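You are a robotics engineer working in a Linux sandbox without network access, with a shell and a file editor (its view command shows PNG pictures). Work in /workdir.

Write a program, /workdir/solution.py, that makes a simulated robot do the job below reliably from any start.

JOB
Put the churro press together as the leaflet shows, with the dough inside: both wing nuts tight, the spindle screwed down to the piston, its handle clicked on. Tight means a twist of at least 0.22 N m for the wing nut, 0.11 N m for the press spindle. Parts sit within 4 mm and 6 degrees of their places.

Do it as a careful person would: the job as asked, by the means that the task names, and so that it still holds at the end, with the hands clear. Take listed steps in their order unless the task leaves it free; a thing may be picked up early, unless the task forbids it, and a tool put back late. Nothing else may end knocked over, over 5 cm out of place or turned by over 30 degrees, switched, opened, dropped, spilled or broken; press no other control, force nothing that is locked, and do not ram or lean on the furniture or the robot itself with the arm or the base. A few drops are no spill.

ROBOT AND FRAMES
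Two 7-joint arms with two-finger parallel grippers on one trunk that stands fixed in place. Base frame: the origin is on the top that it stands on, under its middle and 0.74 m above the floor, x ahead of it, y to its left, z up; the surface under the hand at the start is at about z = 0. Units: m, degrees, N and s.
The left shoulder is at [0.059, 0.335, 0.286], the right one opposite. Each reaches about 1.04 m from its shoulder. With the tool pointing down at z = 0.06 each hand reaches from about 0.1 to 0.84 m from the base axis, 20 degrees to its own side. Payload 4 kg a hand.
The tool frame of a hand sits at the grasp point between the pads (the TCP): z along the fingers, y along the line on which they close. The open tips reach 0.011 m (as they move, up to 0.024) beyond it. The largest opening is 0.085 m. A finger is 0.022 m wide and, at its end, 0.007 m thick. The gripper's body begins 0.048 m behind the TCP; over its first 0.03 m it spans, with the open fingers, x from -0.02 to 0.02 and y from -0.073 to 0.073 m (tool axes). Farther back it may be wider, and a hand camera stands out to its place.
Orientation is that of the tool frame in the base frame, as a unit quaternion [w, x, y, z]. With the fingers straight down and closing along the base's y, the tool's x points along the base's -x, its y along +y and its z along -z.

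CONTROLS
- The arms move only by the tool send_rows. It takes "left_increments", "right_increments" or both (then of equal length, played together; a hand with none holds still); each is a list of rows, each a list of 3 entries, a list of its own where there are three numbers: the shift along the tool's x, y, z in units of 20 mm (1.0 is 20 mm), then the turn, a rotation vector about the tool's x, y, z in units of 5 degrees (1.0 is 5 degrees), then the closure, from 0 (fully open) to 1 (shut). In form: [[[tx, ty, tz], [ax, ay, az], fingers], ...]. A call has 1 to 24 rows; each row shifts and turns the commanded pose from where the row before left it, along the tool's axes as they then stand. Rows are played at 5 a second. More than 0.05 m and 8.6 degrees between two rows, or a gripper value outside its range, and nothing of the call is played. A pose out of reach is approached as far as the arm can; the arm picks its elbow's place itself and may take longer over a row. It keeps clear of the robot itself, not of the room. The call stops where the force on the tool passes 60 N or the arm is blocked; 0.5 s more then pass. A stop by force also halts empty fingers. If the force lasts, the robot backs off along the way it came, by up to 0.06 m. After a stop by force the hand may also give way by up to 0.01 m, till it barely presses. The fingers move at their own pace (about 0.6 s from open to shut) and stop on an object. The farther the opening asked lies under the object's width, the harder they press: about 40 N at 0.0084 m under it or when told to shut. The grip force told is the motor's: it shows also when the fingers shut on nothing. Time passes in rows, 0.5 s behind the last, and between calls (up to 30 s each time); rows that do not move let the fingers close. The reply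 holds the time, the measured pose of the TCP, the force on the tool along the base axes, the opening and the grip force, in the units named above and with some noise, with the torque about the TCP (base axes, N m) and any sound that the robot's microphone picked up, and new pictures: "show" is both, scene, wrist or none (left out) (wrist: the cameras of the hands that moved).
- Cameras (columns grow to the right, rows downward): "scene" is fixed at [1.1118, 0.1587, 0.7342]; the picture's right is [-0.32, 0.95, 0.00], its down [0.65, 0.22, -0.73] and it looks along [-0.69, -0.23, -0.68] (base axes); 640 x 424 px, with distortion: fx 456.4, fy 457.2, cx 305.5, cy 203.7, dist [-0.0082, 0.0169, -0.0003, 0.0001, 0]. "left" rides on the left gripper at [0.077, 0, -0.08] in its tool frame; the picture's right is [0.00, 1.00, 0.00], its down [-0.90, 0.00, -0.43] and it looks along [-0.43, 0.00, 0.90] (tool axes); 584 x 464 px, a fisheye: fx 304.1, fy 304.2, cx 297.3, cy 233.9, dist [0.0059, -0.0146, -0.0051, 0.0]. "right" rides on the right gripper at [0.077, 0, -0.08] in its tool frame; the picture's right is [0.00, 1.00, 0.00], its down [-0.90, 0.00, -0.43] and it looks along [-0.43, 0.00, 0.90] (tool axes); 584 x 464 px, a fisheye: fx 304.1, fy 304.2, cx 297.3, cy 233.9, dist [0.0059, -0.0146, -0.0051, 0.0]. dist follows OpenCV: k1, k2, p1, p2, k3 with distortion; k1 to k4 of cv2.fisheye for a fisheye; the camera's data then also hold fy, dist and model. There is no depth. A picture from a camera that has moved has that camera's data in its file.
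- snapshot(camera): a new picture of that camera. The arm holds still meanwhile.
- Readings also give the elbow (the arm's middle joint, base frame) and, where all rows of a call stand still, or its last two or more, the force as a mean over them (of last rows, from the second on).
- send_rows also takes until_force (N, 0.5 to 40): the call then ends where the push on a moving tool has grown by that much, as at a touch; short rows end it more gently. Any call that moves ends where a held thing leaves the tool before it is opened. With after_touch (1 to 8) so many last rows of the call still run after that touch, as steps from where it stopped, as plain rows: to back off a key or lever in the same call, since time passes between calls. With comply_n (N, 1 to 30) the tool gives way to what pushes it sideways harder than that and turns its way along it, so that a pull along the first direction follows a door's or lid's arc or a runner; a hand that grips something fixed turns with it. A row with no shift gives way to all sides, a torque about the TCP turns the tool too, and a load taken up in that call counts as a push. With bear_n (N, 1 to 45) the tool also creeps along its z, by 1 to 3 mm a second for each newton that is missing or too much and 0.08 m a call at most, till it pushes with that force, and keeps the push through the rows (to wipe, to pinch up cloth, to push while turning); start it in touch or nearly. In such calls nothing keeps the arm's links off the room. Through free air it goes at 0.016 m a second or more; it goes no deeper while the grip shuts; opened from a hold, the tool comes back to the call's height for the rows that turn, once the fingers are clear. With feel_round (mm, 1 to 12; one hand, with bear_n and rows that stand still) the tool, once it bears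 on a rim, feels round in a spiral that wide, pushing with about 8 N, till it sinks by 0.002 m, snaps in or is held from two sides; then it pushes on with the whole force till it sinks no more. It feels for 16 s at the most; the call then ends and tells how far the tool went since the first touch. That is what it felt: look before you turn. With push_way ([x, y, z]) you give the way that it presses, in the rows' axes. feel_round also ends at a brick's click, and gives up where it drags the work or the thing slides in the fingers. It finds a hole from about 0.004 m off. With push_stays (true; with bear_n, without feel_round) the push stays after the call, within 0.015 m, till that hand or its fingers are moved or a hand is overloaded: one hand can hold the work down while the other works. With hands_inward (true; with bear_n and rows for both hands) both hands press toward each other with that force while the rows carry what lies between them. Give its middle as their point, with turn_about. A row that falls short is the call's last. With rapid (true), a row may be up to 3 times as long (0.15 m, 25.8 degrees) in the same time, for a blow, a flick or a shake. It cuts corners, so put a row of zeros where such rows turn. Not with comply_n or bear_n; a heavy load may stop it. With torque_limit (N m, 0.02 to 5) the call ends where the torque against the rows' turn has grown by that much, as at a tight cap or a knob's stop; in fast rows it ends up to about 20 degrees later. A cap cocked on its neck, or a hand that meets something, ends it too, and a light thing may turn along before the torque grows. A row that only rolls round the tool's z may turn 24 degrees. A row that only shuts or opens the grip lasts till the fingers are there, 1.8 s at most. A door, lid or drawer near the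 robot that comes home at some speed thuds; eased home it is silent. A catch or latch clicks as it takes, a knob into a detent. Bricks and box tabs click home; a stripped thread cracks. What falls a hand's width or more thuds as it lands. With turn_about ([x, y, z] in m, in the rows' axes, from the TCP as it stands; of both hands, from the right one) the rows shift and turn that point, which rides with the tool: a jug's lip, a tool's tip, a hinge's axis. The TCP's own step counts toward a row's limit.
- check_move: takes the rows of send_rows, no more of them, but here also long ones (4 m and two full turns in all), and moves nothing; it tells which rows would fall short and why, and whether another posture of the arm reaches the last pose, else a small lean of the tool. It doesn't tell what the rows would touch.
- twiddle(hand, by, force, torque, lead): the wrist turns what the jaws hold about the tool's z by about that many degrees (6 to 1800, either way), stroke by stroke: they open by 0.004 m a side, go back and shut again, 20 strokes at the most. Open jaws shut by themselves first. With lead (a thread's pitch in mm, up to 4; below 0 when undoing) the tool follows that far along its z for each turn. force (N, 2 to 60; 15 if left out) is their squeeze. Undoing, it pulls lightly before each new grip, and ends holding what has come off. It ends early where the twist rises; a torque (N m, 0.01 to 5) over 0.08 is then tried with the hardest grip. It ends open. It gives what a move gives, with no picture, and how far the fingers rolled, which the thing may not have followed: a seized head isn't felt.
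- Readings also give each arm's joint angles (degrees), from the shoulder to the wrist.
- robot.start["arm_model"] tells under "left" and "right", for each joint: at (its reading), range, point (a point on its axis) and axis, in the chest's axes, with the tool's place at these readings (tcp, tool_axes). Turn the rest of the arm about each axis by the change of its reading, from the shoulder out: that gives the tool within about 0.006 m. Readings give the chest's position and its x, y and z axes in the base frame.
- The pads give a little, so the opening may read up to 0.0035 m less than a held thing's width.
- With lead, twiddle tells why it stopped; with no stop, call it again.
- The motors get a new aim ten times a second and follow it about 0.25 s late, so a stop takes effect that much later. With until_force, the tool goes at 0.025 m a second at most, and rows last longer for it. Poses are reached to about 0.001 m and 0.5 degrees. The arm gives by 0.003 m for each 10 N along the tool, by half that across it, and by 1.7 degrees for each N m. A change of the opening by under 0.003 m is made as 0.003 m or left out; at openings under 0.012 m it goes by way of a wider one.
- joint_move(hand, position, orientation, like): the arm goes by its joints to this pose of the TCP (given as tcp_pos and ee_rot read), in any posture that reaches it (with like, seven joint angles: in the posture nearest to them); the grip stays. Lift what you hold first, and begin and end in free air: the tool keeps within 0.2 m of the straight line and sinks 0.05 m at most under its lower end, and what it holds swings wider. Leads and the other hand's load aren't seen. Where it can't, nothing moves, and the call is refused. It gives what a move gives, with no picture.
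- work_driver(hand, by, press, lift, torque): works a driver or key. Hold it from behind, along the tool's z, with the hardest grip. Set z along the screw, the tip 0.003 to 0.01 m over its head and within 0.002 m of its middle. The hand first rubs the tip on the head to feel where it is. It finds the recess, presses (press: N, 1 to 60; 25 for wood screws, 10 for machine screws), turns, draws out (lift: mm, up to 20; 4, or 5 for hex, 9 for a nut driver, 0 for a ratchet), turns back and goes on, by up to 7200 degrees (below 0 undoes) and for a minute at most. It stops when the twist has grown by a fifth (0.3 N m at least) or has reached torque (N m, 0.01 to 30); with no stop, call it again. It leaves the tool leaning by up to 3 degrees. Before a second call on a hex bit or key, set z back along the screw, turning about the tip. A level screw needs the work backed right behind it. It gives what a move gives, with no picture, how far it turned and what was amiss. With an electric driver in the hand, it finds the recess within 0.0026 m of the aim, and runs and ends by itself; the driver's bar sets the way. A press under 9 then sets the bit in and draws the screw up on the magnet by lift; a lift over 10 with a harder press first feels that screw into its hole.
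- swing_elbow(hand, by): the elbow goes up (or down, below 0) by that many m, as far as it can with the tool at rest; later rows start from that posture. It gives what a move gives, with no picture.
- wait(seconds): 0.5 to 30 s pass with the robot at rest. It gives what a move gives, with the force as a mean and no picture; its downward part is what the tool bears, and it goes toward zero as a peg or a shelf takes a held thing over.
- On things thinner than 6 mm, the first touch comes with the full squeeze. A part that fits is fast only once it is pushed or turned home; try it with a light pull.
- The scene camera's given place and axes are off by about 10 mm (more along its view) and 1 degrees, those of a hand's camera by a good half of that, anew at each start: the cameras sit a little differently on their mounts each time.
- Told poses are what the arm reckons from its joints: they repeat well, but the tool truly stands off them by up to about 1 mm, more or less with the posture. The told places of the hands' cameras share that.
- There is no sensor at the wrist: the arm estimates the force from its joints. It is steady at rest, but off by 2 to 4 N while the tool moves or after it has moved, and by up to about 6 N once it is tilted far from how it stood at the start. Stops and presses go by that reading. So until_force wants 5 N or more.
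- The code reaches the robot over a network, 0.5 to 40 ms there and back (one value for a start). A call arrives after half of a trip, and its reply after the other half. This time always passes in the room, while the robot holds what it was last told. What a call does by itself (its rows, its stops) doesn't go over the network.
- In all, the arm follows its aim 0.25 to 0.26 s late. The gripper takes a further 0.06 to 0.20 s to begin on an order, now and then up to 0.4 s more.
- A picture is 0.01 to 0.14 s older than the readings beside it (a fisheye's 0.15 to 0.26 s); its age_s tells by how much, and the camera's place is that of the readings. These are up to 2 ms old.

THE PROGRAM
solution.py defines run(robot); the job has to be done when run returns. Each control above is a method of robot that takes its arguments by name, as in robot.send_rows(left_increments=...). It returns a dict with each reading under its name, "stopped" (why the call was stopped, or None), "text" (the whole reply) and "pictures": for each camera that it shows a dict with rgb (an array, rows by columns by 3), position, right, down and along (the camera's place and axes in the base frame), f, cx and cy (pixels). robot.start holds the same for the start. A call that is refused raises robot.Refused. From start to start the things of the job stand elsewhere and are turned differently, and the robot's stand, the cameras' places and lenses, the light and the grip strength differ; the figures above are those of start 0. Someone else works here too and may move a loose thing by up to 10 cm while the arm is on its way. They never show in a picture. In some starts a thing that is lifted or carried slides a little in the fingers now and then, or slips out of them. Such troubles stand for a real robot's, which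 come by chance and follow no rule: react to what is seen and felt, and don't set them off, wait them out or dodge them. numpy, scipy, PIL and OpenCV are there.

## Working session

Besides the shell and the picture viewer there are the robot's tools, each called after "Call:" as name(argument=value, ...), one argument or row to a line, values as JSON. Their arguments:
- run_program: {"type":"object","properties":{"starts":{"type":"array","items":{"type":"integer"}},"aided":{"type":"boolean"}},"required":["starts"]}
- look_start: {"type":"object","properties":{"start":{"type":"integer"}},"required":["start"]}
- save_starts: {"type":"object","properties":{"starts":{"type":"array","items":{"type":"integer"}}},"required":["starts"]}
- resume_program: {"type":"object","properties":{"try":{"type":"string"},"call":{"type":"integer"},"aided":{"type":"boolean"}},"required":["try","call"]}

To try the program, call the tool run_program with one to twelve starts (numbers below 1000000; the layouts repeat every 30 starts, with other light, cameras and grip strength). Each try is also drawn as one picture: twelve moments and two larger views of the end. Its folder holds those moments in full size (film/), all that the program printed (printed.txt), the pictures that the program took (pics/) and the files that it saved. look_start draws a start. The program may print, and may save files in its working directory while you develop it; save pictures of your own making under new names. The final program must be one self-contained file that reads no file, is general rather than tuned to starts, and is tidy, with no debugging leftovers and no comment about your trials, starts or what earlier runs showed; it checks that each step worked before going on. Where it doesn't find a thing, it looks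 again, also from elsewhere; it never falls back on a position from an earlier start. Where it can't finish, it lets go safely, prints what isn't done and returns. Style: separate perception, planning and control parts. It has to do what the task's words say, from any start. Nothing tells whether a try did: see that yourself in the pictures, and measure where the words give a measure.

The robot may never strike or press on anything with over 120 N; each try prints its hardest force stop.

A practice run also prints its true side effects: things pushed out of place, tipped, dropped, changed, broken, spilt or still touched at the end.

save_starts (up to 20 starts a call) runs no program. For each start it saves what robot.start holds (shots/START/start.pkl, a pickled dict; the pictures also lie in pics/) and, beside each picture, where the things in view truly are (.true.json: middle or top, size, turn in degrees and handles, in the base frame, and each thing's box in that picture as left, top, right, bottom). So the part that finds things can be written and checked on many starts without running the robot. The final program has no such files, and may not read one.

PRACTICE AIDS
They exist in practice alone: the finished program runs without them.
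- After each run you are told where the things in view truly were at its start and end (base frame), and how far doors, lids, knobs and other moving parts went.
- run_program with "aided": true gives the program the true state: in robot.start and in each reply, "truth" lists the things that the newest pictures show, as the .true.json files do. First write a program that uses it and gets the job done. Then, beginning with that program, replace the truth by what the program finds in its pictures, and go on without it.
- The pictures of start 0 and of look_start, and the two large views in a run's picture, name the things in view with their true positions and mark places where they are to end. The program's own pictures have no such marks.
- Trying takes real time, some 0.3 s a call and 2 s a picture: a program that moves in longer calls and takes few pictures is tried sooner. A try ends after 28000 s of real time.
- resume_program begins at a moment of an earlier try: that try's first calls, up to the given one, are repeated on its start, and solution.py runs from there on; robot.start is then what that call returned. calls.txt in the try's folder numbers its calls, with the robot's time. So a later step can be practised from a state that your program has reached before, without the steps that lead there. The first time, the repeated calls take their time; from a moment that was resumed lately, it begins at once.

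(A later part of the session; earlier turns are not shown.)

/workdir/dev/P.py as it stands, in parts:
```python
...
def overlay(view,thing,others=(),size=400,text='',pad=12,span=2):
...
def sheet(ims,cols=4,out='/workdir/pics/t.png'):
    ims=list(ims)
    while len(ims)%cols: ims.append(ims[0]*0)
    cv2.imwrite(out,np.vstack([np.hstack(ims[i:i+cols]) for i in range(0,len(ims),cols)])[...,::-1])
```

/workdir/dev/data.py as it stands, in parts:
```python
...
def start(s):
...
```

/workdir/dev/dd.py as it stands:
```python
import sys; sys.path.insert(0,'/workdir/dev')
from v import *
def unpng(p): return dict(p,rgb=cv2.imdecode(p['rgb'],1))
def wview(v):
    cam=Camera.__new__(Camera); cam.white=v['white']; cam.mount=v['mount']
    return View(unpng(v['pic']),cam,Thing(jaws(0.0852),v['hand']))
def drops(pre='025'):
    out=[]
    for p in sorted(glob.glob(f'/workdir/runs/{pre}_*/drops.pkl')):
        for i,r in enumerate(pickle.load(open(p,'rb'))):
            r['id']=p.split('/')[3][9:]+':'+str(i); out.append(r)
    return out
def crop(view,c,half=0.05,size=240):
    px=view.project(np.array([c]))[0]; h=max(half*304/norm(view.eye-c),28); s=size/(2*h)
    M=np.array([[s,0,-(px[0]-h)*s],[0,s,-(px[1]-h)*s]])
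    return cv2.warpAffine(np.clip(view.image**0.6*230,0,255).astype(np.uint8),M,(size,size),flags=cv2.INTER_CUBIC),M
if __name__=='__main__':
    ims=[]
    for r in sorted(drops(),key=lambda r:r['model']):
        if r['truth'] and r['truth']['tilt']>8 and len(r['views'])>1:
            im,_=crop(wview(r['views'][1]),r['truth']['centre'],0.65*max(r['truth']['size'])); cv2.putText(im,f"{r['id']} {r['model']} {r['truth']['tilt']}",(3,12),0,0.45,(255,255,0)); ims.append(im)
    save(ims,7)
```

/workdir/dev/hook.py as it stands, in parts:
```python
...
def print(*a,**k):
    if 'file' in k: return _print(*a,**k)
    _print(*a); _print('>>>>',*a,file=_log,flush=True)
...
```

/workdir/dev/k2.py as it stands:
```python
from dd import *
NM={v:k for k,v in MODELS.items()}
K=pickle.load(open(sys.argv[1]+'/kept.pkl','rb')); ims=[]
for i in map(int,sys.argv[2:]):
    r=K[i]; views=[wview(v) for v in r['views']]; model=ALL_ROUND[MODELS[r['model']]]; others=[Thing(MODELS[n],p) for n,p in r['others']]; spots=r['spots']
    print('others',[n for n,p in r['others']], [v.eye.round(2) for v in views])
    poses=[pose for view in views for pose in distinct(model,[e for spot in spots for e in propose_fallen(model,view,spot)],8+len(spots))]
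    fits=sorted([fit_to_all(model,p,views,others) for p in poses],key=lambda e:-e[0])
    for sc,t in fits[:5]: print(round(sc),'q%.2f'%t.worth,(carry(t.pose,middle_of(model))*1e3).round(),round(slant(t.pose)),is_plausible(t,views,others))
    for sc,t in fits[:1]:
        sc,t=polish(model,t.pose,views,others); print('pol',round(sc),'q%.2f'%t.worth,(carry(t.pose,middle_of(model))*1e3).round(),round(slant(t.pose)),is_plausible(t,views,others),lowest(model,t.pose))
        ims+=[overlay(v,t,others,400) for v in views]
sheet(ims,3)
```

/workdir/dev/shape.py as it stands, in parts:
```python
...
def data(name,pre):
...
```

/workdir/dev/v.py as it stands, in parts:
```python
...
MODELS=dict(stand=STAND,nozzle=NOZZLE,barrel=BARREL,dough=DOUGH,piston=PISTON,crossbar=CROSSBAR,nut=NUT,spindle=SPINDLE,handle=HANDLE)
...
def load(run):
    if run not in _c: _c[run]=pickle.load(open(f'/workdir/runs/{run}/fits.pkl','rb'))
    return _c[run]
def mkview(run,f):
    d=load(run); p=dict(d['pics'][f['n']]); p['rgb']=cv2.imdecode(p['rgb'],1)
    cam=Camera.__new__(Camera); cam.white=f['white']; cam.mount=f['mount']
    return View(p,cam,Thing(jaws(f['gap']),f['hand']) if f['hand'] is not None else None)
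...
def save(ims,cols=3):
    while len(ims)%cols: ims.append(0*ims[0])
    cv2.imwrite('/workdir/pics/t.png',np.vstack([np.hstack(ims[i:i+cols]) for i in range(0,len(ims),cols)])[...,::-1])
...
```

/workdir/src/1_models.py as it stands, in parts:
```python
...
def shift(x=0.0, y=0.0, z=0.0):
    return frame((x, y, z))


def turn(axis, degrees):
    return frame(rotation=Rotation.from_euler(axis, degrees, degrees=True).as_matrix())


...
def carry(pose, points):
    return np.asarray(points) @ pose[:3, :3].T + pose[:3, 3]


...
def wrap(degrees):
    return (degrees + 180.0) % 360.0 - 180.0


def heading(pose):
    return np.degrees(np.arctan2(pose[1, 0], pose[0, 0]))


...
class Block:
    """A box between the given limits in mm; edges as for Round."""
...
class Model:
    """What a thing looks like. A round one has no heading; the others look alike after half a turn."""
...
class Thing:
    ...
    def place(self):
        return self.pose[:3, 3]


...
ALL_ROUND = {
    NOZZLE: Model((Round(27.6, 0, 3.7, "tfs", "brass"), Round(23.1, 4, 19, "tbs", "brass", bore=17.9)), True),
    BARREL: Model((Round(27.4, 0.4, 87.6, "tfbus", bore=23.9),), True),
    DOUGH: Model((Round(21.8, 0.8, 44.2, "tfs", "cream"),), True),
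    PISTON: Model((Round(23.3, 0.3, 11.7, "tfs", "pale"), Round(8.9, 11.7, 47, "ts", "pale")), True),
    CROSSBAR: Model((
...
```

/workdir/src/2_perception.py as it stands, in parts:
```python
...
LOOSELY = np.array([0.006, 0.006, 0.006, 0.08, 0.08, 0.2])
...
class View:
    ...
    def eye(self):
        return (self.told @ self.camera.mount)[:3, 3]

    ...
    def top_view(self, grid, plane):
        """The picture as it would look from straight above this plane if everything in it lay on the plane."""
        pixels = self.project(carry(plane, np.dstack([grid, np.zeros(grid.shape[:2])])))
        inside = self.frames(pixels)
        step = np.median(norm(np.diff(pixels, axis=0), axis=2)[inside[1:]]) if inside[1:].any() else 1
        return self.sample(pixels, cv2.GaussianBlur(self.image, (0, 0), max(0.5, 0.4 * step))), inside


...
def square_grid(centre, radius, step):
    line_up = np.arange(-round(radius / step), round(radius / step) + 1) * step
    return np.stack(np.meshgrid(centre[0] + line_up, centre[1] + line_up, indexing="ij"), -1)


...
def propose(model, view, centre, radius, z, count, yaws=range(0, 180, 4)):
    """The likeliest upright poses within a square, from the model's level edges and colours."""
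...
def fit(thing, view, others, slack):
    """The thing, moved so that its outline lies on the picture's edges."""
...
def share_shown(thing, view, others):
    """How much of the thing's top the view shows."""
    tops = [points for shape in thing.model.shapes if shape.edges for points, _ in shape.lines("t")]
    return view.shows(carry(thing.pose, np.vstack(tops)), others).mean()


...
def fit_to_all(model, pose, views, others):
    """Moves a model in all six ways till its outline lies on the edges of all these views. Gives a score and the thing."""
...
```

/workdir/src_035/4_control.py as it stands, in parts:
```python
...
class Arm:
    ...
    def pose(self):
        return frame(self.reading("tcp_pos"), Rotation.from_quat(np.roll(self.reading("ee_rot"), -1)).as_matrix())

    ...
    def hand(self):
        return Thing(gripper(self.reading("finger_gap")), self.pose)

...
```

```bash
cd /workdir/dev; export OMP_NUM_THREADS=1 OPENBLAS_NUM_THREADS=1; sed -n 1,40p v.py | cut -c1-220; cat > k3.py <<'EOF'
"""overlay the found pose on kept views: run idx..."""
from dd import *
K=pickle.load(open(sys.argv[1]+'/kept.pkl','rb')); ims=[]
for i in map(int,sys.argv[2:]):
    r=K[i]; views=[wview(v) for v in r['views']]; model=ALL_ROUND[MODELS[r['model']]]; others=[Thing(MODELS[n],p) for n,p in r['others']]
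    print(np.round(r['pose'],3))
    ims+=[overlay(v,Thing(model,r['pose']),others,400) for v in views]
sheet(ims,3)
EOF
python k3.py ../runs/038_start95 2 4; sed -n 437,448p ../runs/038_start95/log.txt | cut -c1-230;  sed -n 518,528p ../runs/038_start95/log.txt | cut -c1-230
```

```text
"""usage: v.py run n[:model] ...   shows pictures n of a run with the last (or best) fit drawn"""
import sys,pickle; sys.path.insert(0,'/workdir/dev')
from P import *
MODELS=dict(stand=STAND,nozzle=NOZZLE,barrel=BARREL,dough=DOUGH,piston=PISTON,crossbar=CROSSBAR,nut=NUT,spindle=SPINDLE,handle=HANDLE)
_c={}
def load(run):
    if run not in _c: _c[run]=pickle.load(open(f'/workdir/runs/{run}/fits.pkl','rb'))
    return _c[run]
def mkview(run,f):
    d=load(run); p=dict(d['pics'][f['n']]); p['rgb']=cv2.imdecode(p['rgb'],1)
    cam=Camera.__new__(Camera); cam.white=f['white']; cam.mount=f['mount']
    return View(p,cam,Thing(jaws(f['gap']),f['hand']) if f['hand'] is not None else None)
def others(f): return [Thing(MODELS[m],p) for m,p in f['others'] if m in MODELS]
def draw(view,things,oth=(),scale=3,pad=40,size=480,plain=False):
    pts=np.vstack([view.project(carry(t.pose,surface(t.model))) for t in things]); c=(pts.min(0)+pts.max(0))/2; h=max((pts.max(0)-pts.min(0)).max()/2+pad/2,50)
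    s=size/(2*h); M=np.array([[s,0,-(c[0]-h)*s],[0,s,-(c[1]-h)*s]])
    im=np.clip(view.image**0.6*230,0,255).astype(np.uint8); im=cv2.warpAffine(im,M,(size,size),flags=cv2.INTER_CUBIC)
    if not plain:
      for t in things:
        tr=trace(t,view,oth)
        if len(tr.points)==0: continue
        px=view.project(carry(t.pose,tr.points)); ok=(np.abs(tr.misses(t.pose))<1.1)*(tr.weights>0.2)
        for p,o in zip(px,ok): cv2.circle(im,tuple(np.rint(M[:,:2]@p+M[:,2]).astype(int).tolist()),1,(0,255,0) if o else (255,0,0),-1)
    return im
def save(ims,cols=3):
    while len(ims)%cols: ims.append(0*ims[0])
    cv2.imwrite('/workdir/pics/t.png',np.vstack([np.hstack(ims[i:i+cols]) for i in range(0,len(ims),cols)])[...,::-1])
if __name__=='__main__':
    ims=[]
    for a in sys.argv[1:]:
        if 'start' in a: run=a; continue
        n,m=(a.split(':')+[None])[:2]
        fs=[f for f in load(run)['fits'] if f['n']==int(n) and (m is None or f['model']==m)]; f=max(fs,key=lambda f:f['worth'])
        im=draw(mkview(run,f),[Thing(MODELS[f['model']],f['pose'])],others(f)); cv2.putText(im,f"{run[4:]} {n} {f['model']} {f['worth']:.2f}",(4,14),0,0.5,(255,255,0)); ims.append(im)
    save(ims)
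[[-0.538 -0.321  0.78   0.577]
 [ 0.695  0.354  0.626  0.009]
 [-0.477  0.878  0.033  0.008]
 [ 0.     0.     0.     1.   ]]
[[-0.458 -0.143  0.877  0.574]
 [ 0.779  0.41   0.474  0.015]
 [-0.428  0.901 -0.076  0.008]
 [ 0.     0.     0.     1.   ]]
      PLAN right cost 28.2 of 17 best 28.2 tilt 11 yaw 176 at [603.   4.  31.] w12.5 over False set (49, 20)
243 t448 R follow._play.play 24  p[611.7, 3.6, 150.4] y176 J7 -38 J3 -24 e0.46 F[1.3, -0.4, 1.2] T-0.16 g30.8/0.1  
244 t449 R follow._play.play 2  p[611.9, 3.5, 150.7] y176 J7 -38 J3 -24 e0.46 F[1.1, -0.3, 1.3] T-0.18 g30.8/0.0  
245 t450 R retrieve.pick_up.raise_elbow swing_elbow  p[612.7, 3.6, 150.3] y176 J7 -36 J3 -15 e0.46 F[-0.6, -0.8, 0.4] T-0.19 g30.8/0.0  
246 t451 R follow._play.play 4  p[612.3, 3.2, 80.1] y176 J7 -36 J3 -15 e0.45 F[-1.3, -1.4, 1.2] T-0.14 g30.8/0.1  
247 snapshot right pick_up.look
      fit retrieve.pick_up nut q0.55 at[580.5, 10.8, 7.7] h127.7 tilt88.1 moved[-0.4, -0.2, 3.9] 
248 t452 R follow._play.play 3  p[611.7, 5.6, 61.0] y176 J7 -36 J3 -14 e0.44 F[-1.7, -1.7, 1.0] T-0.17 g30.8/0.1  
249 t455 R lower._play.play 9 until_force=8 p[607.7, 7.1, 36.0] y176 J7 -36 J3 -14 e0.44 F[-1.8, -0.7, 8.1] T0.04 g30.8/0.9  
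250 t456 R set_fingers._play.play 1  p[608.2, 7.5, 37.7] y176 J7 -36 J3 -14 e0.44 F[-2.2, -2.3, 10.0] T-0.17 g0.0/27.8  
>>>> first wing nut: the fingers closed to 0.0 mm
251 t457 R set_fingers._play.play 1  p[608.1, 7.5, 37.7] y176 J7 -36 J3 -14 e0.44 F[-2.0, -2.9, 0.5] T-0.23 g39.9/0.0  
      PLAN right cost 35.6 of 24 best 32.6 tilt 17 yaw -15 at [601.   5.  29.] w12.5 over False set (49, 20)
296 t604 R follow._play.play 24  p[551.0, -92.0, 419.0] y-51 J7 96 J3 -34 e0.61 F[-1.1, -1.3, -0.3] T-0.26 g30.4/0.0  
297 t608 R follow._play.play 15  p[611.6, -1.3, 146.5] y-15 J7 132 J3 -32 e0.43 F[-1.1, -3.0, 3.0] T-0.27 g30.4/0.2  
298 t609 R retrieve.pick_up.raise_elbow swing_elbow  p[611.6, -1.1, 147.0] y-15 J7 134 J3 -23 e0.44 F[-0.5, -0.8, 0.6] T-0.23 g30.4/0.1  
299 t610 R follow._play.play 4  p[615.4, 0.5, 76.3] y-15 J7 135 J3 -22 e0.41 F[1.6, -0.1, 2.7] T-0.13 g30.4/0.0  
300 snapshot right pick_up.look
      fit retrieve.pick_up nut q0.74 at[575.9, 17.2, 6.8] h120.5 tilt94.4 moved[1.8, -0.8, 3.0] 
301 t612 R follow._play.play 3  p[611.7, 5.1, 57.5] y-15 J7 134 J3 -22 e0.40 F[-0.5, -1.7, 1.9] T-0.11 g30.4/0.0  
302 t614 R lower._play.play 9 until_force=8 p[605.4, 7.6, 34.2] y-15 J7 134 J3 -23 e0.40 F[2.3, -1.1, 9.0] T-0.08 g30.4/0.9  
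303 t615 R set_fingers._play.play 1  p[605.4, 9.3, 38.0] y-15 J7 134 J3 -23 e0.40 F[-0.1, 0.0, 13.8] T-0.12 g0.0/27.8  
>>>> first wing nut: the fingers closed to 0.0 mm
```

View /workdir/pics/t.png

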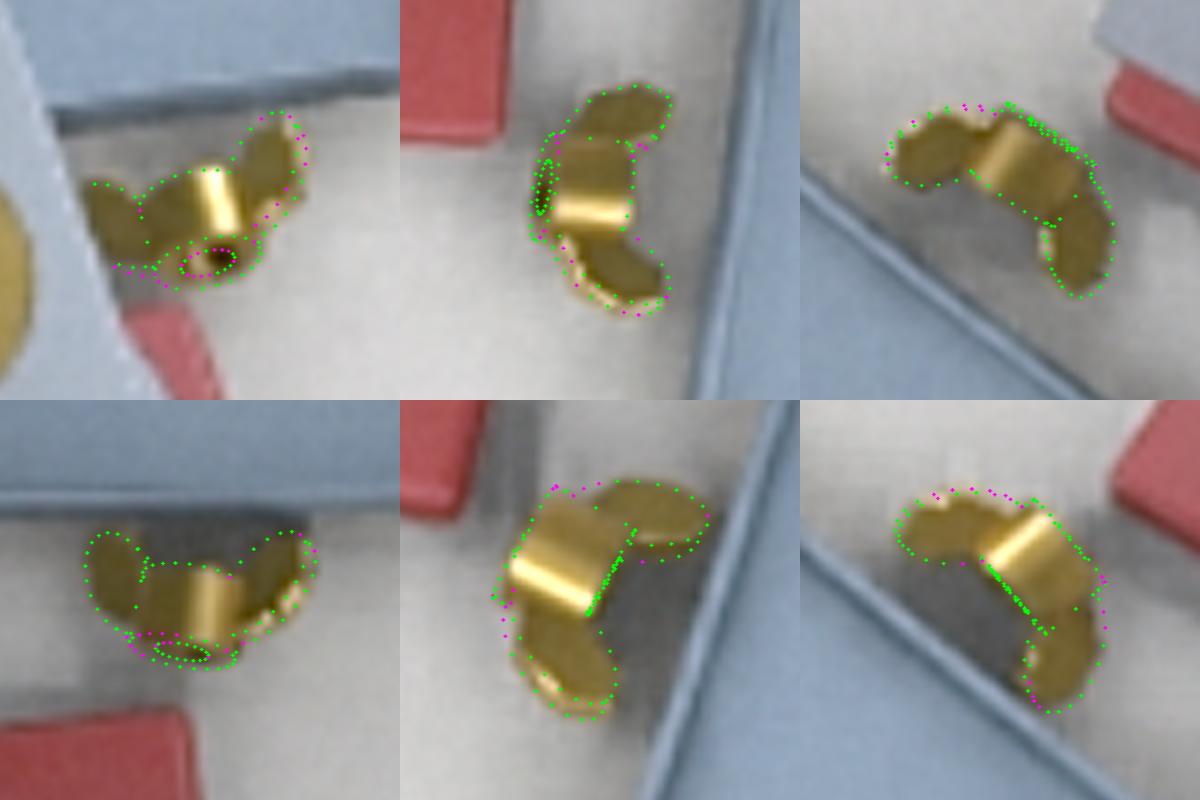

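```bash
cd /workdir/dev; export OMP_NUM_THREADS=1 OPENBLAS_NUM_THREADS=1; cat data.py | head -30; cat P.py | head; python - <<'EOF'
from dd import *; import data
d,T=data.start(5)
print([(t['name'],t.get('size')) for t in T])
ims=[]
for run in ('035_start72','035_start75'):
    D=load(run); fs=[f for f in D['fits'] if 'survey' in f['where'] or 'search' in f['where']]
    seen=set()
    for f in fs:
        if f['n'] in seen: continue
        seen.add(f['n']); v=mkview(run,f)
        if v.eye[2]>0.3 and len(ims)<4:
            c=v.hand.pose[:2,3]; im,ins=v.top_view(square_grid(c,0.25,0.001),shift(z=0.010)); print(run,f['n'],c,v.eye)
            ims.append(np.clip(im**0.6*230*ins[...,None],0,255).astype(np.uint8))
save(ims,2)
EOF
```

```text
import pickle,json,glob,numpy as np
NAMES={'churro press stand':'stand','star nozzle':'nozzle','press barrel':'barrel','churro dough plug':'dough','press piston':'piston','press crossbar':'crossbar','wing nut':'nut','press spindle':'spindle','press handle':'handle','churro press tray':'tray','leaflet':'leaflet'}
def start(s):
    d=pickle.load(open(f'/workdir/shots/{s}/start.pkl','rb')); T={}
    for c in ('scene','left','right'):
        t=json.load(open(glob.glob(f'/workdir/shots/{s}/pics/*{c}.true.json')[0])); T[c]=t['things'] if isinstance(t,dict) else t
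    allt={}
    for c in T:
        for t in T[c]: allt[(t['name'],tuple(t['centre']))]=t
    return d,[dict(t,name=NAMES[t['name']]) for t in allt.values()]
"""loads the sources for offline use, with drawing helpers"""
import pickle,glob,sys,time,types
src=''.join(open(f).read() for f in sorted(glob.glob('/workdir/src/[1-5]_*.py')))
exec(compile(src,'sol','exec'),globals())
def q2R(q): return Rotation.from_quat([q[1],q[2],q[3],q[0]]).as_matrix()
def hand_of(l,h): return Thing(jaws(l[h+'_finger_gap']),frame(l[h+'_tcp_pos'],q2R(l[h+'_ee_rot'])))
MODELS=dict(stand=STAND,nozzle=NOZZLE,barrel=BARREL,dough=DOUGH,piston=PISTON,crossbar=CROSSBAR,nut=NUT,spindle=SPINDLE,handle=HANDLE)
def overlay(view,thing,others=(),size=400,text='',pad=12,span=2):
    t=trace(thing,view,others,span); uv=view.project(carry(thing.pose,t.points)) if len(t.points) else view.project(thing.place[None])
    c=(uv.min(0)+uv.max(0))/2; half=max(uv.max(0)-uv.min(0))/2+pad; s=size/2/half
[('stand', [0.17, 0.14, 0.205]), ('nozzle', [0.055, 0.055, 0.02]), ('barrel', [0.055, 0.055, 0.088]), ('dough', [0.044, 0.044, 0.045]), ('piston', [0.046, 0.046, 0.048]), ('crossbar', [0.14, 0.03, 0.014]), ('nut', [0.038, 0.017, 0.02]), ('nut', [0.038, 0.017, 0.02]), ('spindle', [0.03, 0.03, 0.072]), ('handle', [0.11, 0.024, 0.02]), ('leaflet', [0.42, 0.193, 0.265]), ('tray', [0.27, 0.32, 0.012]), ('tray', [0.27, 0.32, 0.026])]
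035_start72 15 [ 0.2979 -0.1733] [ 0.32841674 -0.24432703  0.3543358 ]
035_start72 106 [0.6437 0.1832] [0.71871998 0.16123307 0.35512874]
035_start75 14 [ 0.521  -0.2423] [ 0.5991262  -0.22506839  0.35943   ]
035_start75 123 [0.5306 0.2617] [0.59873448 0.25086381 0.33992579]
```

View /workdir/pics/t.png

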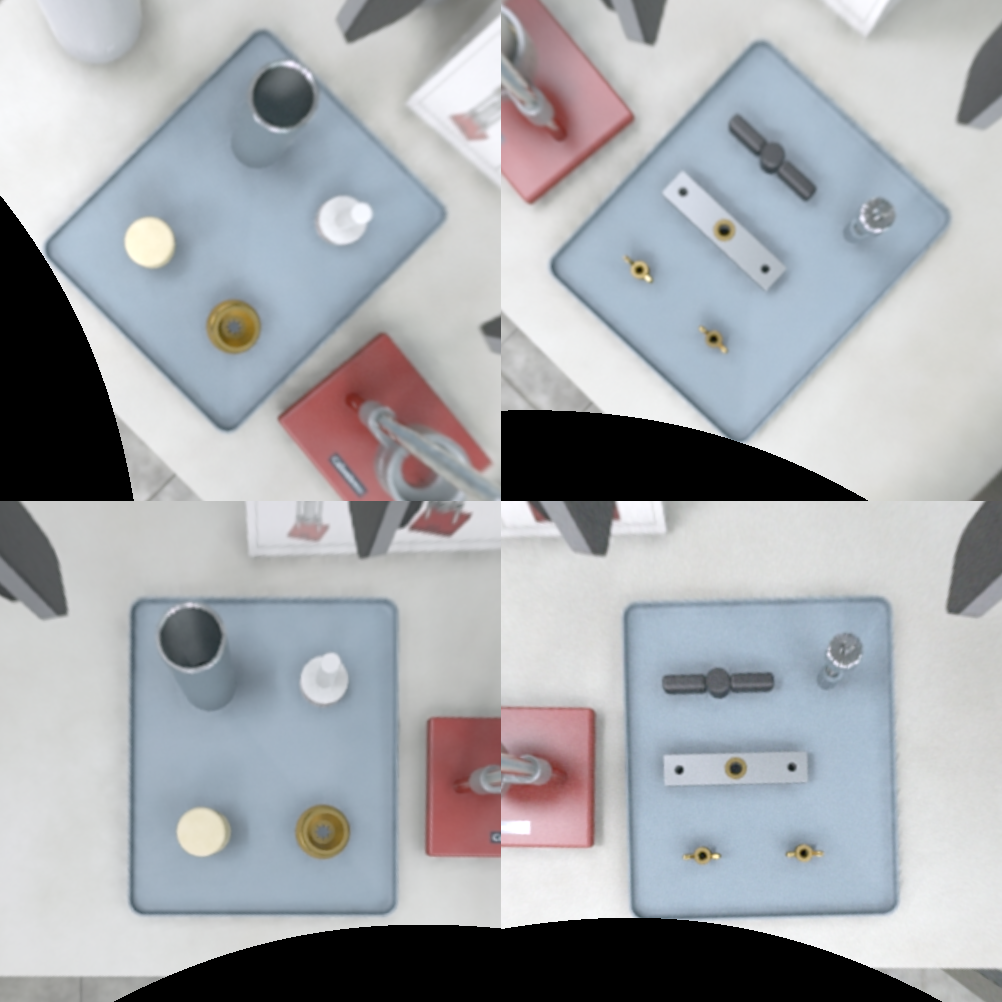

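```bash
cd /workdir; cp -r src src_038; cd dev; export OMP_NUM_THREADS=1 OPENBLAS_NUM_THREADS=1; cat > t20.py <<'EOF'
from dd import *; import data
TRAY=Model((Block((-134,134),(-159,159),(0,11),"t","tray"),))
rng=np.random.default_rng(0)
for run in sys.argv[1:]:
    K=pickle.load(open(f'/workdir/runs/{run}/kept.pkl','rb'))
    for i,r in enumerate(K):
        if r['kind']!='search' or r['pose'] is None or len(r['views'])<2: continue
        views=[wview(v) for v in r['views']]; others=[Thing(MODELS[n],p) for n,p in r['others']]
        for t in r['truth']:
            if 'tray' not in t['name']: continue
            true=shift(*t['centre'][:2])@turn('z',t['yaw']); loc=carry(inv(true),r['pose'][:3,3]); d=(np.abs(loc[:2])-(0.135,0.16)).max()
            if abs(d)>0.06: continue
            c=np.array(t['centre'][:2])+rng.uniform(-0.02,0.02,2); t0=time.time()
            fits=[fit(Thing(TRAY,propose(TRAY,v,c,0.1,0,1)[0]),v,others,LOOSELY*[1,1,0.1,0.02,0.02,0.3]) for v in views]
            out=[]
            for f,v in zip(fits,views):
                l2=carry(inv(f.pose),r['pose'][:3,3]); out.append(f"q{f.worth:.2f} sh{share_shown(f,v,others):.2f} e{((np.abs(l2[:2])-(0.135,0.16)).max()-d)*1e3:5.1f} c{norm(f.place[:2]-true[:2,3])*1e3:4.0f} y{wrap(2*(heading(f.pose)-t['yaw']))/2:4.0f}")
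            print(run[4:],i,f'd{d*1e3:4.0f}',' | '.join(out),f'{time.time()-t0:.0f}s',flush=True)
EOF
(python t20.py 038_start95 038_start101 038_start105 038_start108 > /tmp/a.txt &  python t20.py 038_start90 038_start92 038_start93 038_start98 038_start110 038_start112 038_start119 > /tmp/b.txt; wait); cat /tmp/a.txt /tmp/b.txt | head -60
```

```text
start95 2 d  32 q1.00 sh0.68 e -3.8 c   3 y  -0 | q1.00 sh0.90 e -3.4 c   3 y  -1 | q0.88 sh0.46 e-11.1 c  10 y  -0 0s
start95 3 d  26 q0.98 sh0.78 e -2.1 c   2 y  -0 | q0.92 sh0.82 e -2.2 c   2 y  -0 | q0.66 sh0.58 e -2.9 c  64 y   6 0s
start95 4 d  26 q0.98 sh0.81 e -2.9 c   3 y  -0 | q0.92 sh0.85 e -2.3 c   2 y  -0 | q1.00 sh0.51 e -0.3 c   1 y  -0 0s
start95 5 d  28 q0.80 sh0.78 e -2.8 c   4 y  -0 | q0.90 sh0.86 e -2.6 c   2 y  -0 | q0.97 sh0.51 e  2.1 c   2 y  -0 0s
start95 6 d  28 q1.00 sh0.79 e -2.8 c   3 y  -0 | q0.97 sh0.86 e -2.4 c   2 y  -0 | q0.60 sh0.60 e -3.0 c  60 y   6 0s
start95 7 d  24 q1.00 sh0.81 e -2.1 c   2 y   0 | q0.97 sh0.92 e -1.7 c   2 y  -0 | q1.00 sh0.54 e  0.4 c   1 y   0 0s
start101 0 d  37 q0.79 sh0.38 e -7.4 c   9 y  -1 | q1.00 sh0.75 e  1.0 c   4 y  -1 | q0.98 sh0.83 e  0.8 c   3 y  -1 0s
start101 4 d  31 q0.96 sh0.78 e -6.2 c   6 y  -1 | q0.97 sh0.86 e -0.5 c   1 y  -1 | q0.89 sh0.49 e -8.1 c  60 y  -0 0s
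start101 5 d  35 q0.93 sh0.85 e -1.0 c   1 y  -0 | q0.96 sh0.94 e  0.1 c   1 y  -1 | q0.77 sh0.64 e  1.7 c  58 y  -1 0s
start101 6 d  34 q0.92 sh0.86 e-10.0 c  10 y  -0 | q0.94 sh0.93 e -0.9 c   1 y  -1 | q0.78 sh0.64 e -7.6 c  58 y  -1 0s
start101 7 d  37 q1.00 sh0.83 e -0.8 c   1 y  -1 | q0.96 sh0.94 e  0.1 c   1 y  -1 | q0.69 sh0.64 e -7.0 c  58 y  -1 0s
start101 8 d  37 q0.72 sh0.85 e -9.1 c  11 y  -0 | q0.94 sh0.93 e -0.3 c   1 y  -1 | q1.00 sh0.53 e  1.6 c   2 y  -1 0s
start101 9 d  36 q0.98 sh0.86 e -0.7 c   1 y  -0 | q0.93 sh0.93 e -0.7 c   1 y  -1 | q1.00 sh0.53 e  1.7 c   2 y  -1 0s
start101 10 d  36 q1.00 sh0.88 e -0.3 c   0 y  -1 | q0.85 sh0.61 e -9.1 c   8 y  -1 | q0.96 sh0.94 e -0.2 c   6 y  -1 0s
start105 2 d -32 q0.98 sh0.86 e  2.1 c   3 y  -1 | q1.00 sh0.51 e  1.9 c   3 y  -0 | q1.00 sh0.74 e  1.5 c   3 y  -1 0s
start105 3 d -24 q1.00 sh0.86 e  3.0 c   3 y  -0 | q1.00 sh0.85 e  2.9 c   3 y  -0 | q1.00 sh0.62 e  2.6 c   3 y  -0 0s
start105 4 d -23 q0.94 sh0.86 e  1.9 c   3 y  -1 | q1.00 sh0.85 e  2.0 c   3 y  -1 | q0.71 sh0.68 e-29.5 c  28 y  -1 0s
start105 5 d -23 q0.77 sh0.90 e -6.7 c   6 y  -0 | q0.98 sh0.85 e  2.4 c   3 y  -0 | q1.00 sh0.60 e  2.0 c   2 y  -0 0s
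start105 6 d -23 q0.77 sh0.86 e -7.1 c   7 y  -0 | q0.98 sh0.85 e  2.9 c   3 y   0 | q1.00 sh0.60 e  2.7 c   3 y   0 0s
start105 7 d -24 q0.89 sh0.86 e  1.6 c   1 y   0 | q1.00 sh0.85 e  3.7 c   3 y   0 | q1.00 sh0.60 e  3.0 c   3 y   0 0s
start108 1 d -55 q0.75 sh0.76 e -2.2 c   3 y  -0 | q0.81 sh0.65 e -1.3 c  35 y  -0 | q1.00 sh0.83 e -0.9 c   2 y  -0 0s
start108 6 d -43 q0.81 sh0.74 e -0.1 c  10 y  -0 | q0.94 sh0.72 e  0.7 c   1 y  -0 | q0.87 sh0.86 e  0.8 c  12 y  -0 0s
start108 12 d -48 q0.84 sh0.71 e -0.0 c  10 y  -0 | q0.86 sh0.56 e -1.6 c   8 y  -0 | q0.88 sh0.86 e  0.7 c  13 y  -0 0s
start93 0 d -19 q0.65 sh0.68 e-28.6 c  29 y   0 | q0.98 sh0.88 e -7.9 c   8 y   0 | q0.78 sh0.83 e -1.5 c   2 y   0 0s
start93 1 d -21 q0.98 sh0.89 e  1.1 c   3 y  -0 | q1.00 sh0.89 e  1.4 c   3 y   0 | q0.92 sh0.67 e  0.9 c   2 y  -0 0s
start93 5 d -43 q0.97 sh0.89 e -1.7 c   8 y  -0 | q1.00 sh0.94 e  0.4 c   1 y  -0 | q0.90 sh0.67 e -0.3 c   8 y  -0 0s
start93 6 d -41 q0.98 sh0.86 e -1.3 c   1 y  -0 | q1.00 sh0.92 e  0.7 c   1 y  -0 | q0.56 sh0.67 e-28.1 c  29 y  -1 0s
start93 7 d -42 q0.97 sh0.88 e  1.0 c   1 y  -0 | q1.00 sh0.86 e  1.1 c   2 y  -0 | q0.96 sh0.62 e  1.0 c   1 y  -0 0s
start93 11 d  36 q0.52 sh0.72 e-14.2 c  19 y  -1 | q0.83 sh0.42 e -7.3 c   8 y  -0 | q1.00 sh0.51 e  1.0 c   2 y  -0 0s
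start110 0 d -55 q0.91 sh0.65 e  0.9 c   2 y  -0 | q1.00 sh0.58 e -0.7 c   2 y  -0 | q1.00 sh0.78 e -0.5 c   2 y  -0 0s
start112 3 d  35 q0.83 sh0.47 e-15.2 c  15 y   0 | q0.79 sh0.39 e -3.0 c   4 y  -0 | q0.92 sh0.83 e -0.0 c  11 y  -0 0s
start112 4 d -24 q0.76 sh0.57 e-27.0 c  34 y   0 | q0.81 sh0.85 e -9.3 c   9 y   0 | q0.95 sh0.89 e -9.5 c   9 y   0 0s
start119 5 d -55 q0.81 sh0.86 e -0.6 c  10 y  -0 | q0.73 sh0.71 e -1.6 c   8 y  -0 | q0.90 sh0.86 e -0.0 c   8 y  -0 0s
```

```bash
cd /workdir/dev; export OMP_NUM_THREADS=1 OPENBLAS_NUM_THREADS=1; cat > t20.py <<'EOF'
from dd import *; import data
T1=Model((Block((-134,134),(-159,159),(0,11),"t","tray"),))
def rim(e,w=4,a=135,b=160): return Model(tuple(shape for s in (-1,1) for shape in (Block((-a,a),(s*(b-w),s*b),(0,12),e),Block((s*(a-w),s*a),(-b,b),(0,12),e))))
T2=Model((Block((-135,135),(-160,160),(0,4),"","tray"),*rim("t").shapes))
T3=Model((Block((-135,135),(-160,160),(0,12),"tf","tray"),))
rng=np.random.default_rng(0)
for run in sys.argv[1:]:
    K=pickle.load(open(f'/workdir/runs/{run}/kept.pkl','rb'))
    for i,r in enumerate(K):
        if r['kind']!='search' or r['pose'] is None or len(r['views'])<2: continue
        views=[wview(v) for v in r['views']]; others=[Thing(MODELS[n],p) for n,p in r['others']]
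        for t in r['truth']:
            if 'tray' not in t['name']: continue
            true=shift(*t['centre'][:2])@turn('z',t['yaw']); loc=carry(inv(true),r['pose'][:3,3]); d=(np.abs(loc[:2])-(0.135,0.16)).max()
            if abs(d)>0.06: continue
            c=np.array(t['centre'][:2])+rng.uniform(-0.02,0.02,2); t0=time.time(); out=[]
            for M in (T1,T2,T3):
                sc,f=max((fit_to_all(M,propose(M,v,c,0.1,0,1)[0],views,others) for v in views),key=itemgetter(0))
                l2=carry(inv(f.pose),r['pose'][:3,3]); out.append(f"q{f.worth:.2f} z{f.place[2]*1e3:4.0f} e{((np.abs(l2[:2])-(0.135,0.16)).max()-d)*1e3:5.1f} c{norm(f.place[:2]-true[:2,3])*1e3:4.0f}")
            print(run[9:],i,' | '.join(out),f'{time.time()-t0:.0f}s',flush=True)
EOF
(python t20.py 038_start95 038_start101 038_start105 038_start108 > /tmp/a.txt &  python t20.py 038_start90 038_start92 038_start93 038_start98 038_start110 038_start112 038_start119 > /tmp/b.txt; wait); cat /tmp/a.txt /tmp/b.txt | head -60
```

```text
95 2 q1.00 z  -1 e -3.6 c   3 | q0.88 z  -5 e -5.5 c   5 | q0.94 z  -3 e -2.4 c   1 2s
95 3 q0.99 z  -0 e -0.2 c   0 | q0.79 z  -6 e -1.1 c   2 | q0.96 z  -2 e  0.9 c   1 2s
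95 4 q0.98 z  -1 e -0.3 c   0 | q0.75 z  -3 e -0.5 c   0 | q0.95 z  -3 e  0.8 c   1 2s
95 5 q0.97 z  -1 e -0.7 c   1 | q0.74 z  -3 e -0.9 c   1 | q0.94 z  -3 e  0.3 c   1 2s
95 6 q0.96 z  -1 e -0.6 c   1 | q0.82 z  -5 e -0.6 c   0 | q0.92 z  -4 e  0.3 c   0 2s
95 7 q0.98 z  -1 e  0.2 c   1 | q0.85 z  -5 e  0.2 c   0 | q0.96 z  -4 e  1.0 c   1 2s
101 0 q0.97 z   1 e  0.3 c   4 | q0.81 z  -7 e  0.6 c   4 | q0.94 z  -3 e  3.0 c   5 2s
101 4 q0.99 z  -0 e -0.7 c   1 | q0.88 z  -5 e -1.3 c   1 | q0.96 z  -2 e  0.8 c   2 2s
101 5 q0.96 z  -2 e  0.5 c   1 | q0.83 z  -4 e  1.6 c   3 | q0.96 z  -4 e  1.9 c   3 2s
101 6 q0.95 z  -1 e  0.9 c   2 | q0.84 z  -6 e  1.4 c   2 | q0.92 z  -4 e  1.8 c   3 2s
101 7 q0.98 z  -2 e  0.9 c   2 | q0.83 z  -6 e  1.4 c   2 | q0.95 z  -4 e  2.1 c   3 2s
101 8 q0.97 z  -1 e  0.8 c   2 | q0.86 z  -4 e  1.3 c   3 | q0.95 z  -3 e  1.9 c   3 2s
101 9 q0.91 z  -1 e -0.3 c   1 | q0.80 z  -5 e  1.2 c   2 | q0.94 z  -3 e  0.8 c   2 2s
101 10 q0.94 z  -1 e  0.7 c   2 | q0.82 z  -6 e  1.6 c   2 | q0.90 z  -5 e  1.6 c   2 2s
105 2 q0.99 z  -0 e  2.2 c   3 | q0.67 z  -4 e  1.1 c   2 | q0.88 z  -2 e  3.2 c   4 2s
105 3 q0.98 z  -0 e  2.8 c   3 | q0.75 z  -5 e  2.7 c   3 | q0.95 z  -2 e  3.9 c   4 2s
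105 4 q0.98 z  -1 e  1.9 c   3 | q0.76 z  -4 e  1.9 c   3 | q0.94 z  -2 e  3.0 c   4 2s
105 5 q0.97 z  -1 e  2.5 c   3 | q0.80 z  -3 e  2.1 c   3 | q0.95 z  -2 e  3.6 c   4 2s
105 6 q0.95 z  -1 e  2.7 c   3 | q0.73 z  -2 e  2.1 c   3 | q0.97 z  -2 e  3.8 c   4 2s
105 7 q0.96 z  -0 e  3.6 c   3 | q0.75 z  -2 e  3.0 c   3 | q0.91 z  -2 e  4.7 c   5 2s
108 1 q0.87 z  -1 e  1.2 c   2 | q0.70 z  -3 e  0.8 c   2 | q0.84 z  -3 e  2.0 c   3 2s
108 6 q0.88 z  -1 e -1.0 c   2 | q0.59 z  -6 e  0.2 c   5 | q0.93 z  -3 e  0.6 c   1 2s
108 12 q0.82 z  -4 e  0.3 c   3 | q0.69 z  -8 e  0.8 c   3 | q0.89 z  -3 e -2.4 c   3 2s
93 0 q0.91 z  -1 e -0.8 c   2 | q0.65 z  -5 e -3.8 c   4 | q0.90 z  -3 e  1.5 c   3 2s
93 1 q0.91 z  -0 e  1.4 c   2 | q0.62 z  -3 e  1.9 c   2 | q0.90 z  -2 e  2.3 c   3 2s
93 5 q0.93 z  -1 e  0.4 c   1 | q0.75 z  -4 e -0.5 c   1 | q0.95 z  -3 e  1.3 c   2 2s
93 6 q0.97 z  -0 e  0.7 c   1 | q0.78 z  -5 e  0.4 c   1 | q0.97 z  -3 e  1.6 c   3 2s
93 7 q0.97 z  -0 e  1.0 c   2 | q0.76 z  -5 e  0.6 c   2 | q0.97 z  -2 e  1.9 c   3 2s
93 11 q0.99 z   0 e -0.9 c   3 | q0.76 z  -1 e -3.8 c   3 | q0.92 z  -2 e  0.9 c   3 2s
110 0 q0.96 z  -1 e -0.7 c   2 | q0.68 z  -3 e  0.4 c   1 | q0.96 z  -3 e  0.1 c   3 2s
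112 3 q0.97 z  -0 e -1.9 c   2 | q0.69 z  -2 e -8.6 c   6 | q0.86 z  -1 e  0.8 c   5 2s
112 4 q0.94 z  -0 e -0.1 c   2 | q0.77 z  -2 e  1.1 c   3 | q0.93 z  -3 e  1.4 c   4 2s
119 5 q0.92 z  -1 e  0.3 c   1 | q0.68 z  -4 e  0.6 c   1 | q0.83 z  -3 e -2.2 c   2 2s
```

```bash
cd /workdir/dev; export OMP_NUM_THREADS=1 OPENBLAS_NUM_THREADS=1; python k2.py ../runs/038_start116 2; grep -n "DROP" -B3 -A8 ../runs/038_start116/log.txt | tail -14 | cut -c1-200
```

```text
others ['stand', 'nozzle', 'barrel', 'dough'] [array([ 0.38, -0.07,  0.3 ]), array([ 0.5 , -0.09,  0.33]), array([0.47, 0.03, 0.3 ])]
341 q0.92 [440. -46. 161.] 53 False
337 q0.92 [439. -45. 160.] 53 False
329 q0.90 [439. -46. 160.] 53 False
323 q0.89 [439. -46. 160.] 53 False
269 q0.81 [439. -46. 161.] 52 False
pol 324 q0.89 [439. -46. 160.] 53 False 0.12777132121317397
192-97 t194 R look_at_scene.park_by_joints.go_by_joints joint_move  p[270.2, -509.8, 420.1] y140 J7 2 J3 -5 e0.70 F[1.3, 0.2, -2.1] T0.05 g85.3/0.1  
--
326-      fit take.see_load piston q0.87 at[218.2, -176.9, 4.6] h90.0 tilt0.7 moved[0.7, -1.8, -0.2] err[1.1, -0.1] z0.6 yaw0.0 ttilt0
327-174 t315 L travel.follow._play 16  p[440.9, -36.2, 282.2] y92 J7 46 J3 4 e0.65 F[-1.7, -1.2, 0.0] T0.04 g37.2/0.1  
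328-175 t316 L rest._play.play 3  p[440.9, -36.2, 282.2] y92 J7 46 J3 4 e0.65 F[-1.7, -1.2, 0.0] T0.05 g37.2/0.1  
329:      DROP at [441. -36. 283.]
330->>>> piston: it slipped out of the fingers
331-176 t317 L set_fingers._play.play 1  p[440.9, -36.2, 282.1] y92 J7 46 J3 4 e0.65 F[-1.7, -1.2, 0.0] T0.04 g47.2/0.1  
332-177 t319 L rise._play.play 4  p[441.2, -36.6, 332.1] y92 J7 46 J3 4 e0.65 F[-0.6, 0.5, -2.6] T-0.08 g47.2/0.2  
333-178 t319 L free_hand.rise.go_by_joints joint_move  p[441.2, -36.6, 332.2] y92 J7 46 J3 4 e0.65 F[-0.7, 0.5, -2.4] T-0.08 g47.2/0.1  
334-179 snapshot left look_at_press.look
335-      fit see_stand.fitted stand q0.79 at[442.1, -34.0, -0.3] h46.8 tilt0.0 moved[0.4, 0.3, -0.3] err[1.1, 0.1] z-0.3 yaw-0.2 ttilt0
336-      fit confirm.see_part piston q0.44 at[442.7, -32.2, 128.0] h92.0 tilt0.1 moved[3.0, -0.2, 0.3] err[4.7, 12.9] z9.0 yaw0.0 ttilt54
337-180 t323 L follow._play.play 12  p[442.3, -35.0, 248.0] y136 J7 6 J3 12 e0.64 F[-0.8, -1.5, -0.5] T0.03 g85.3/0.1  
```

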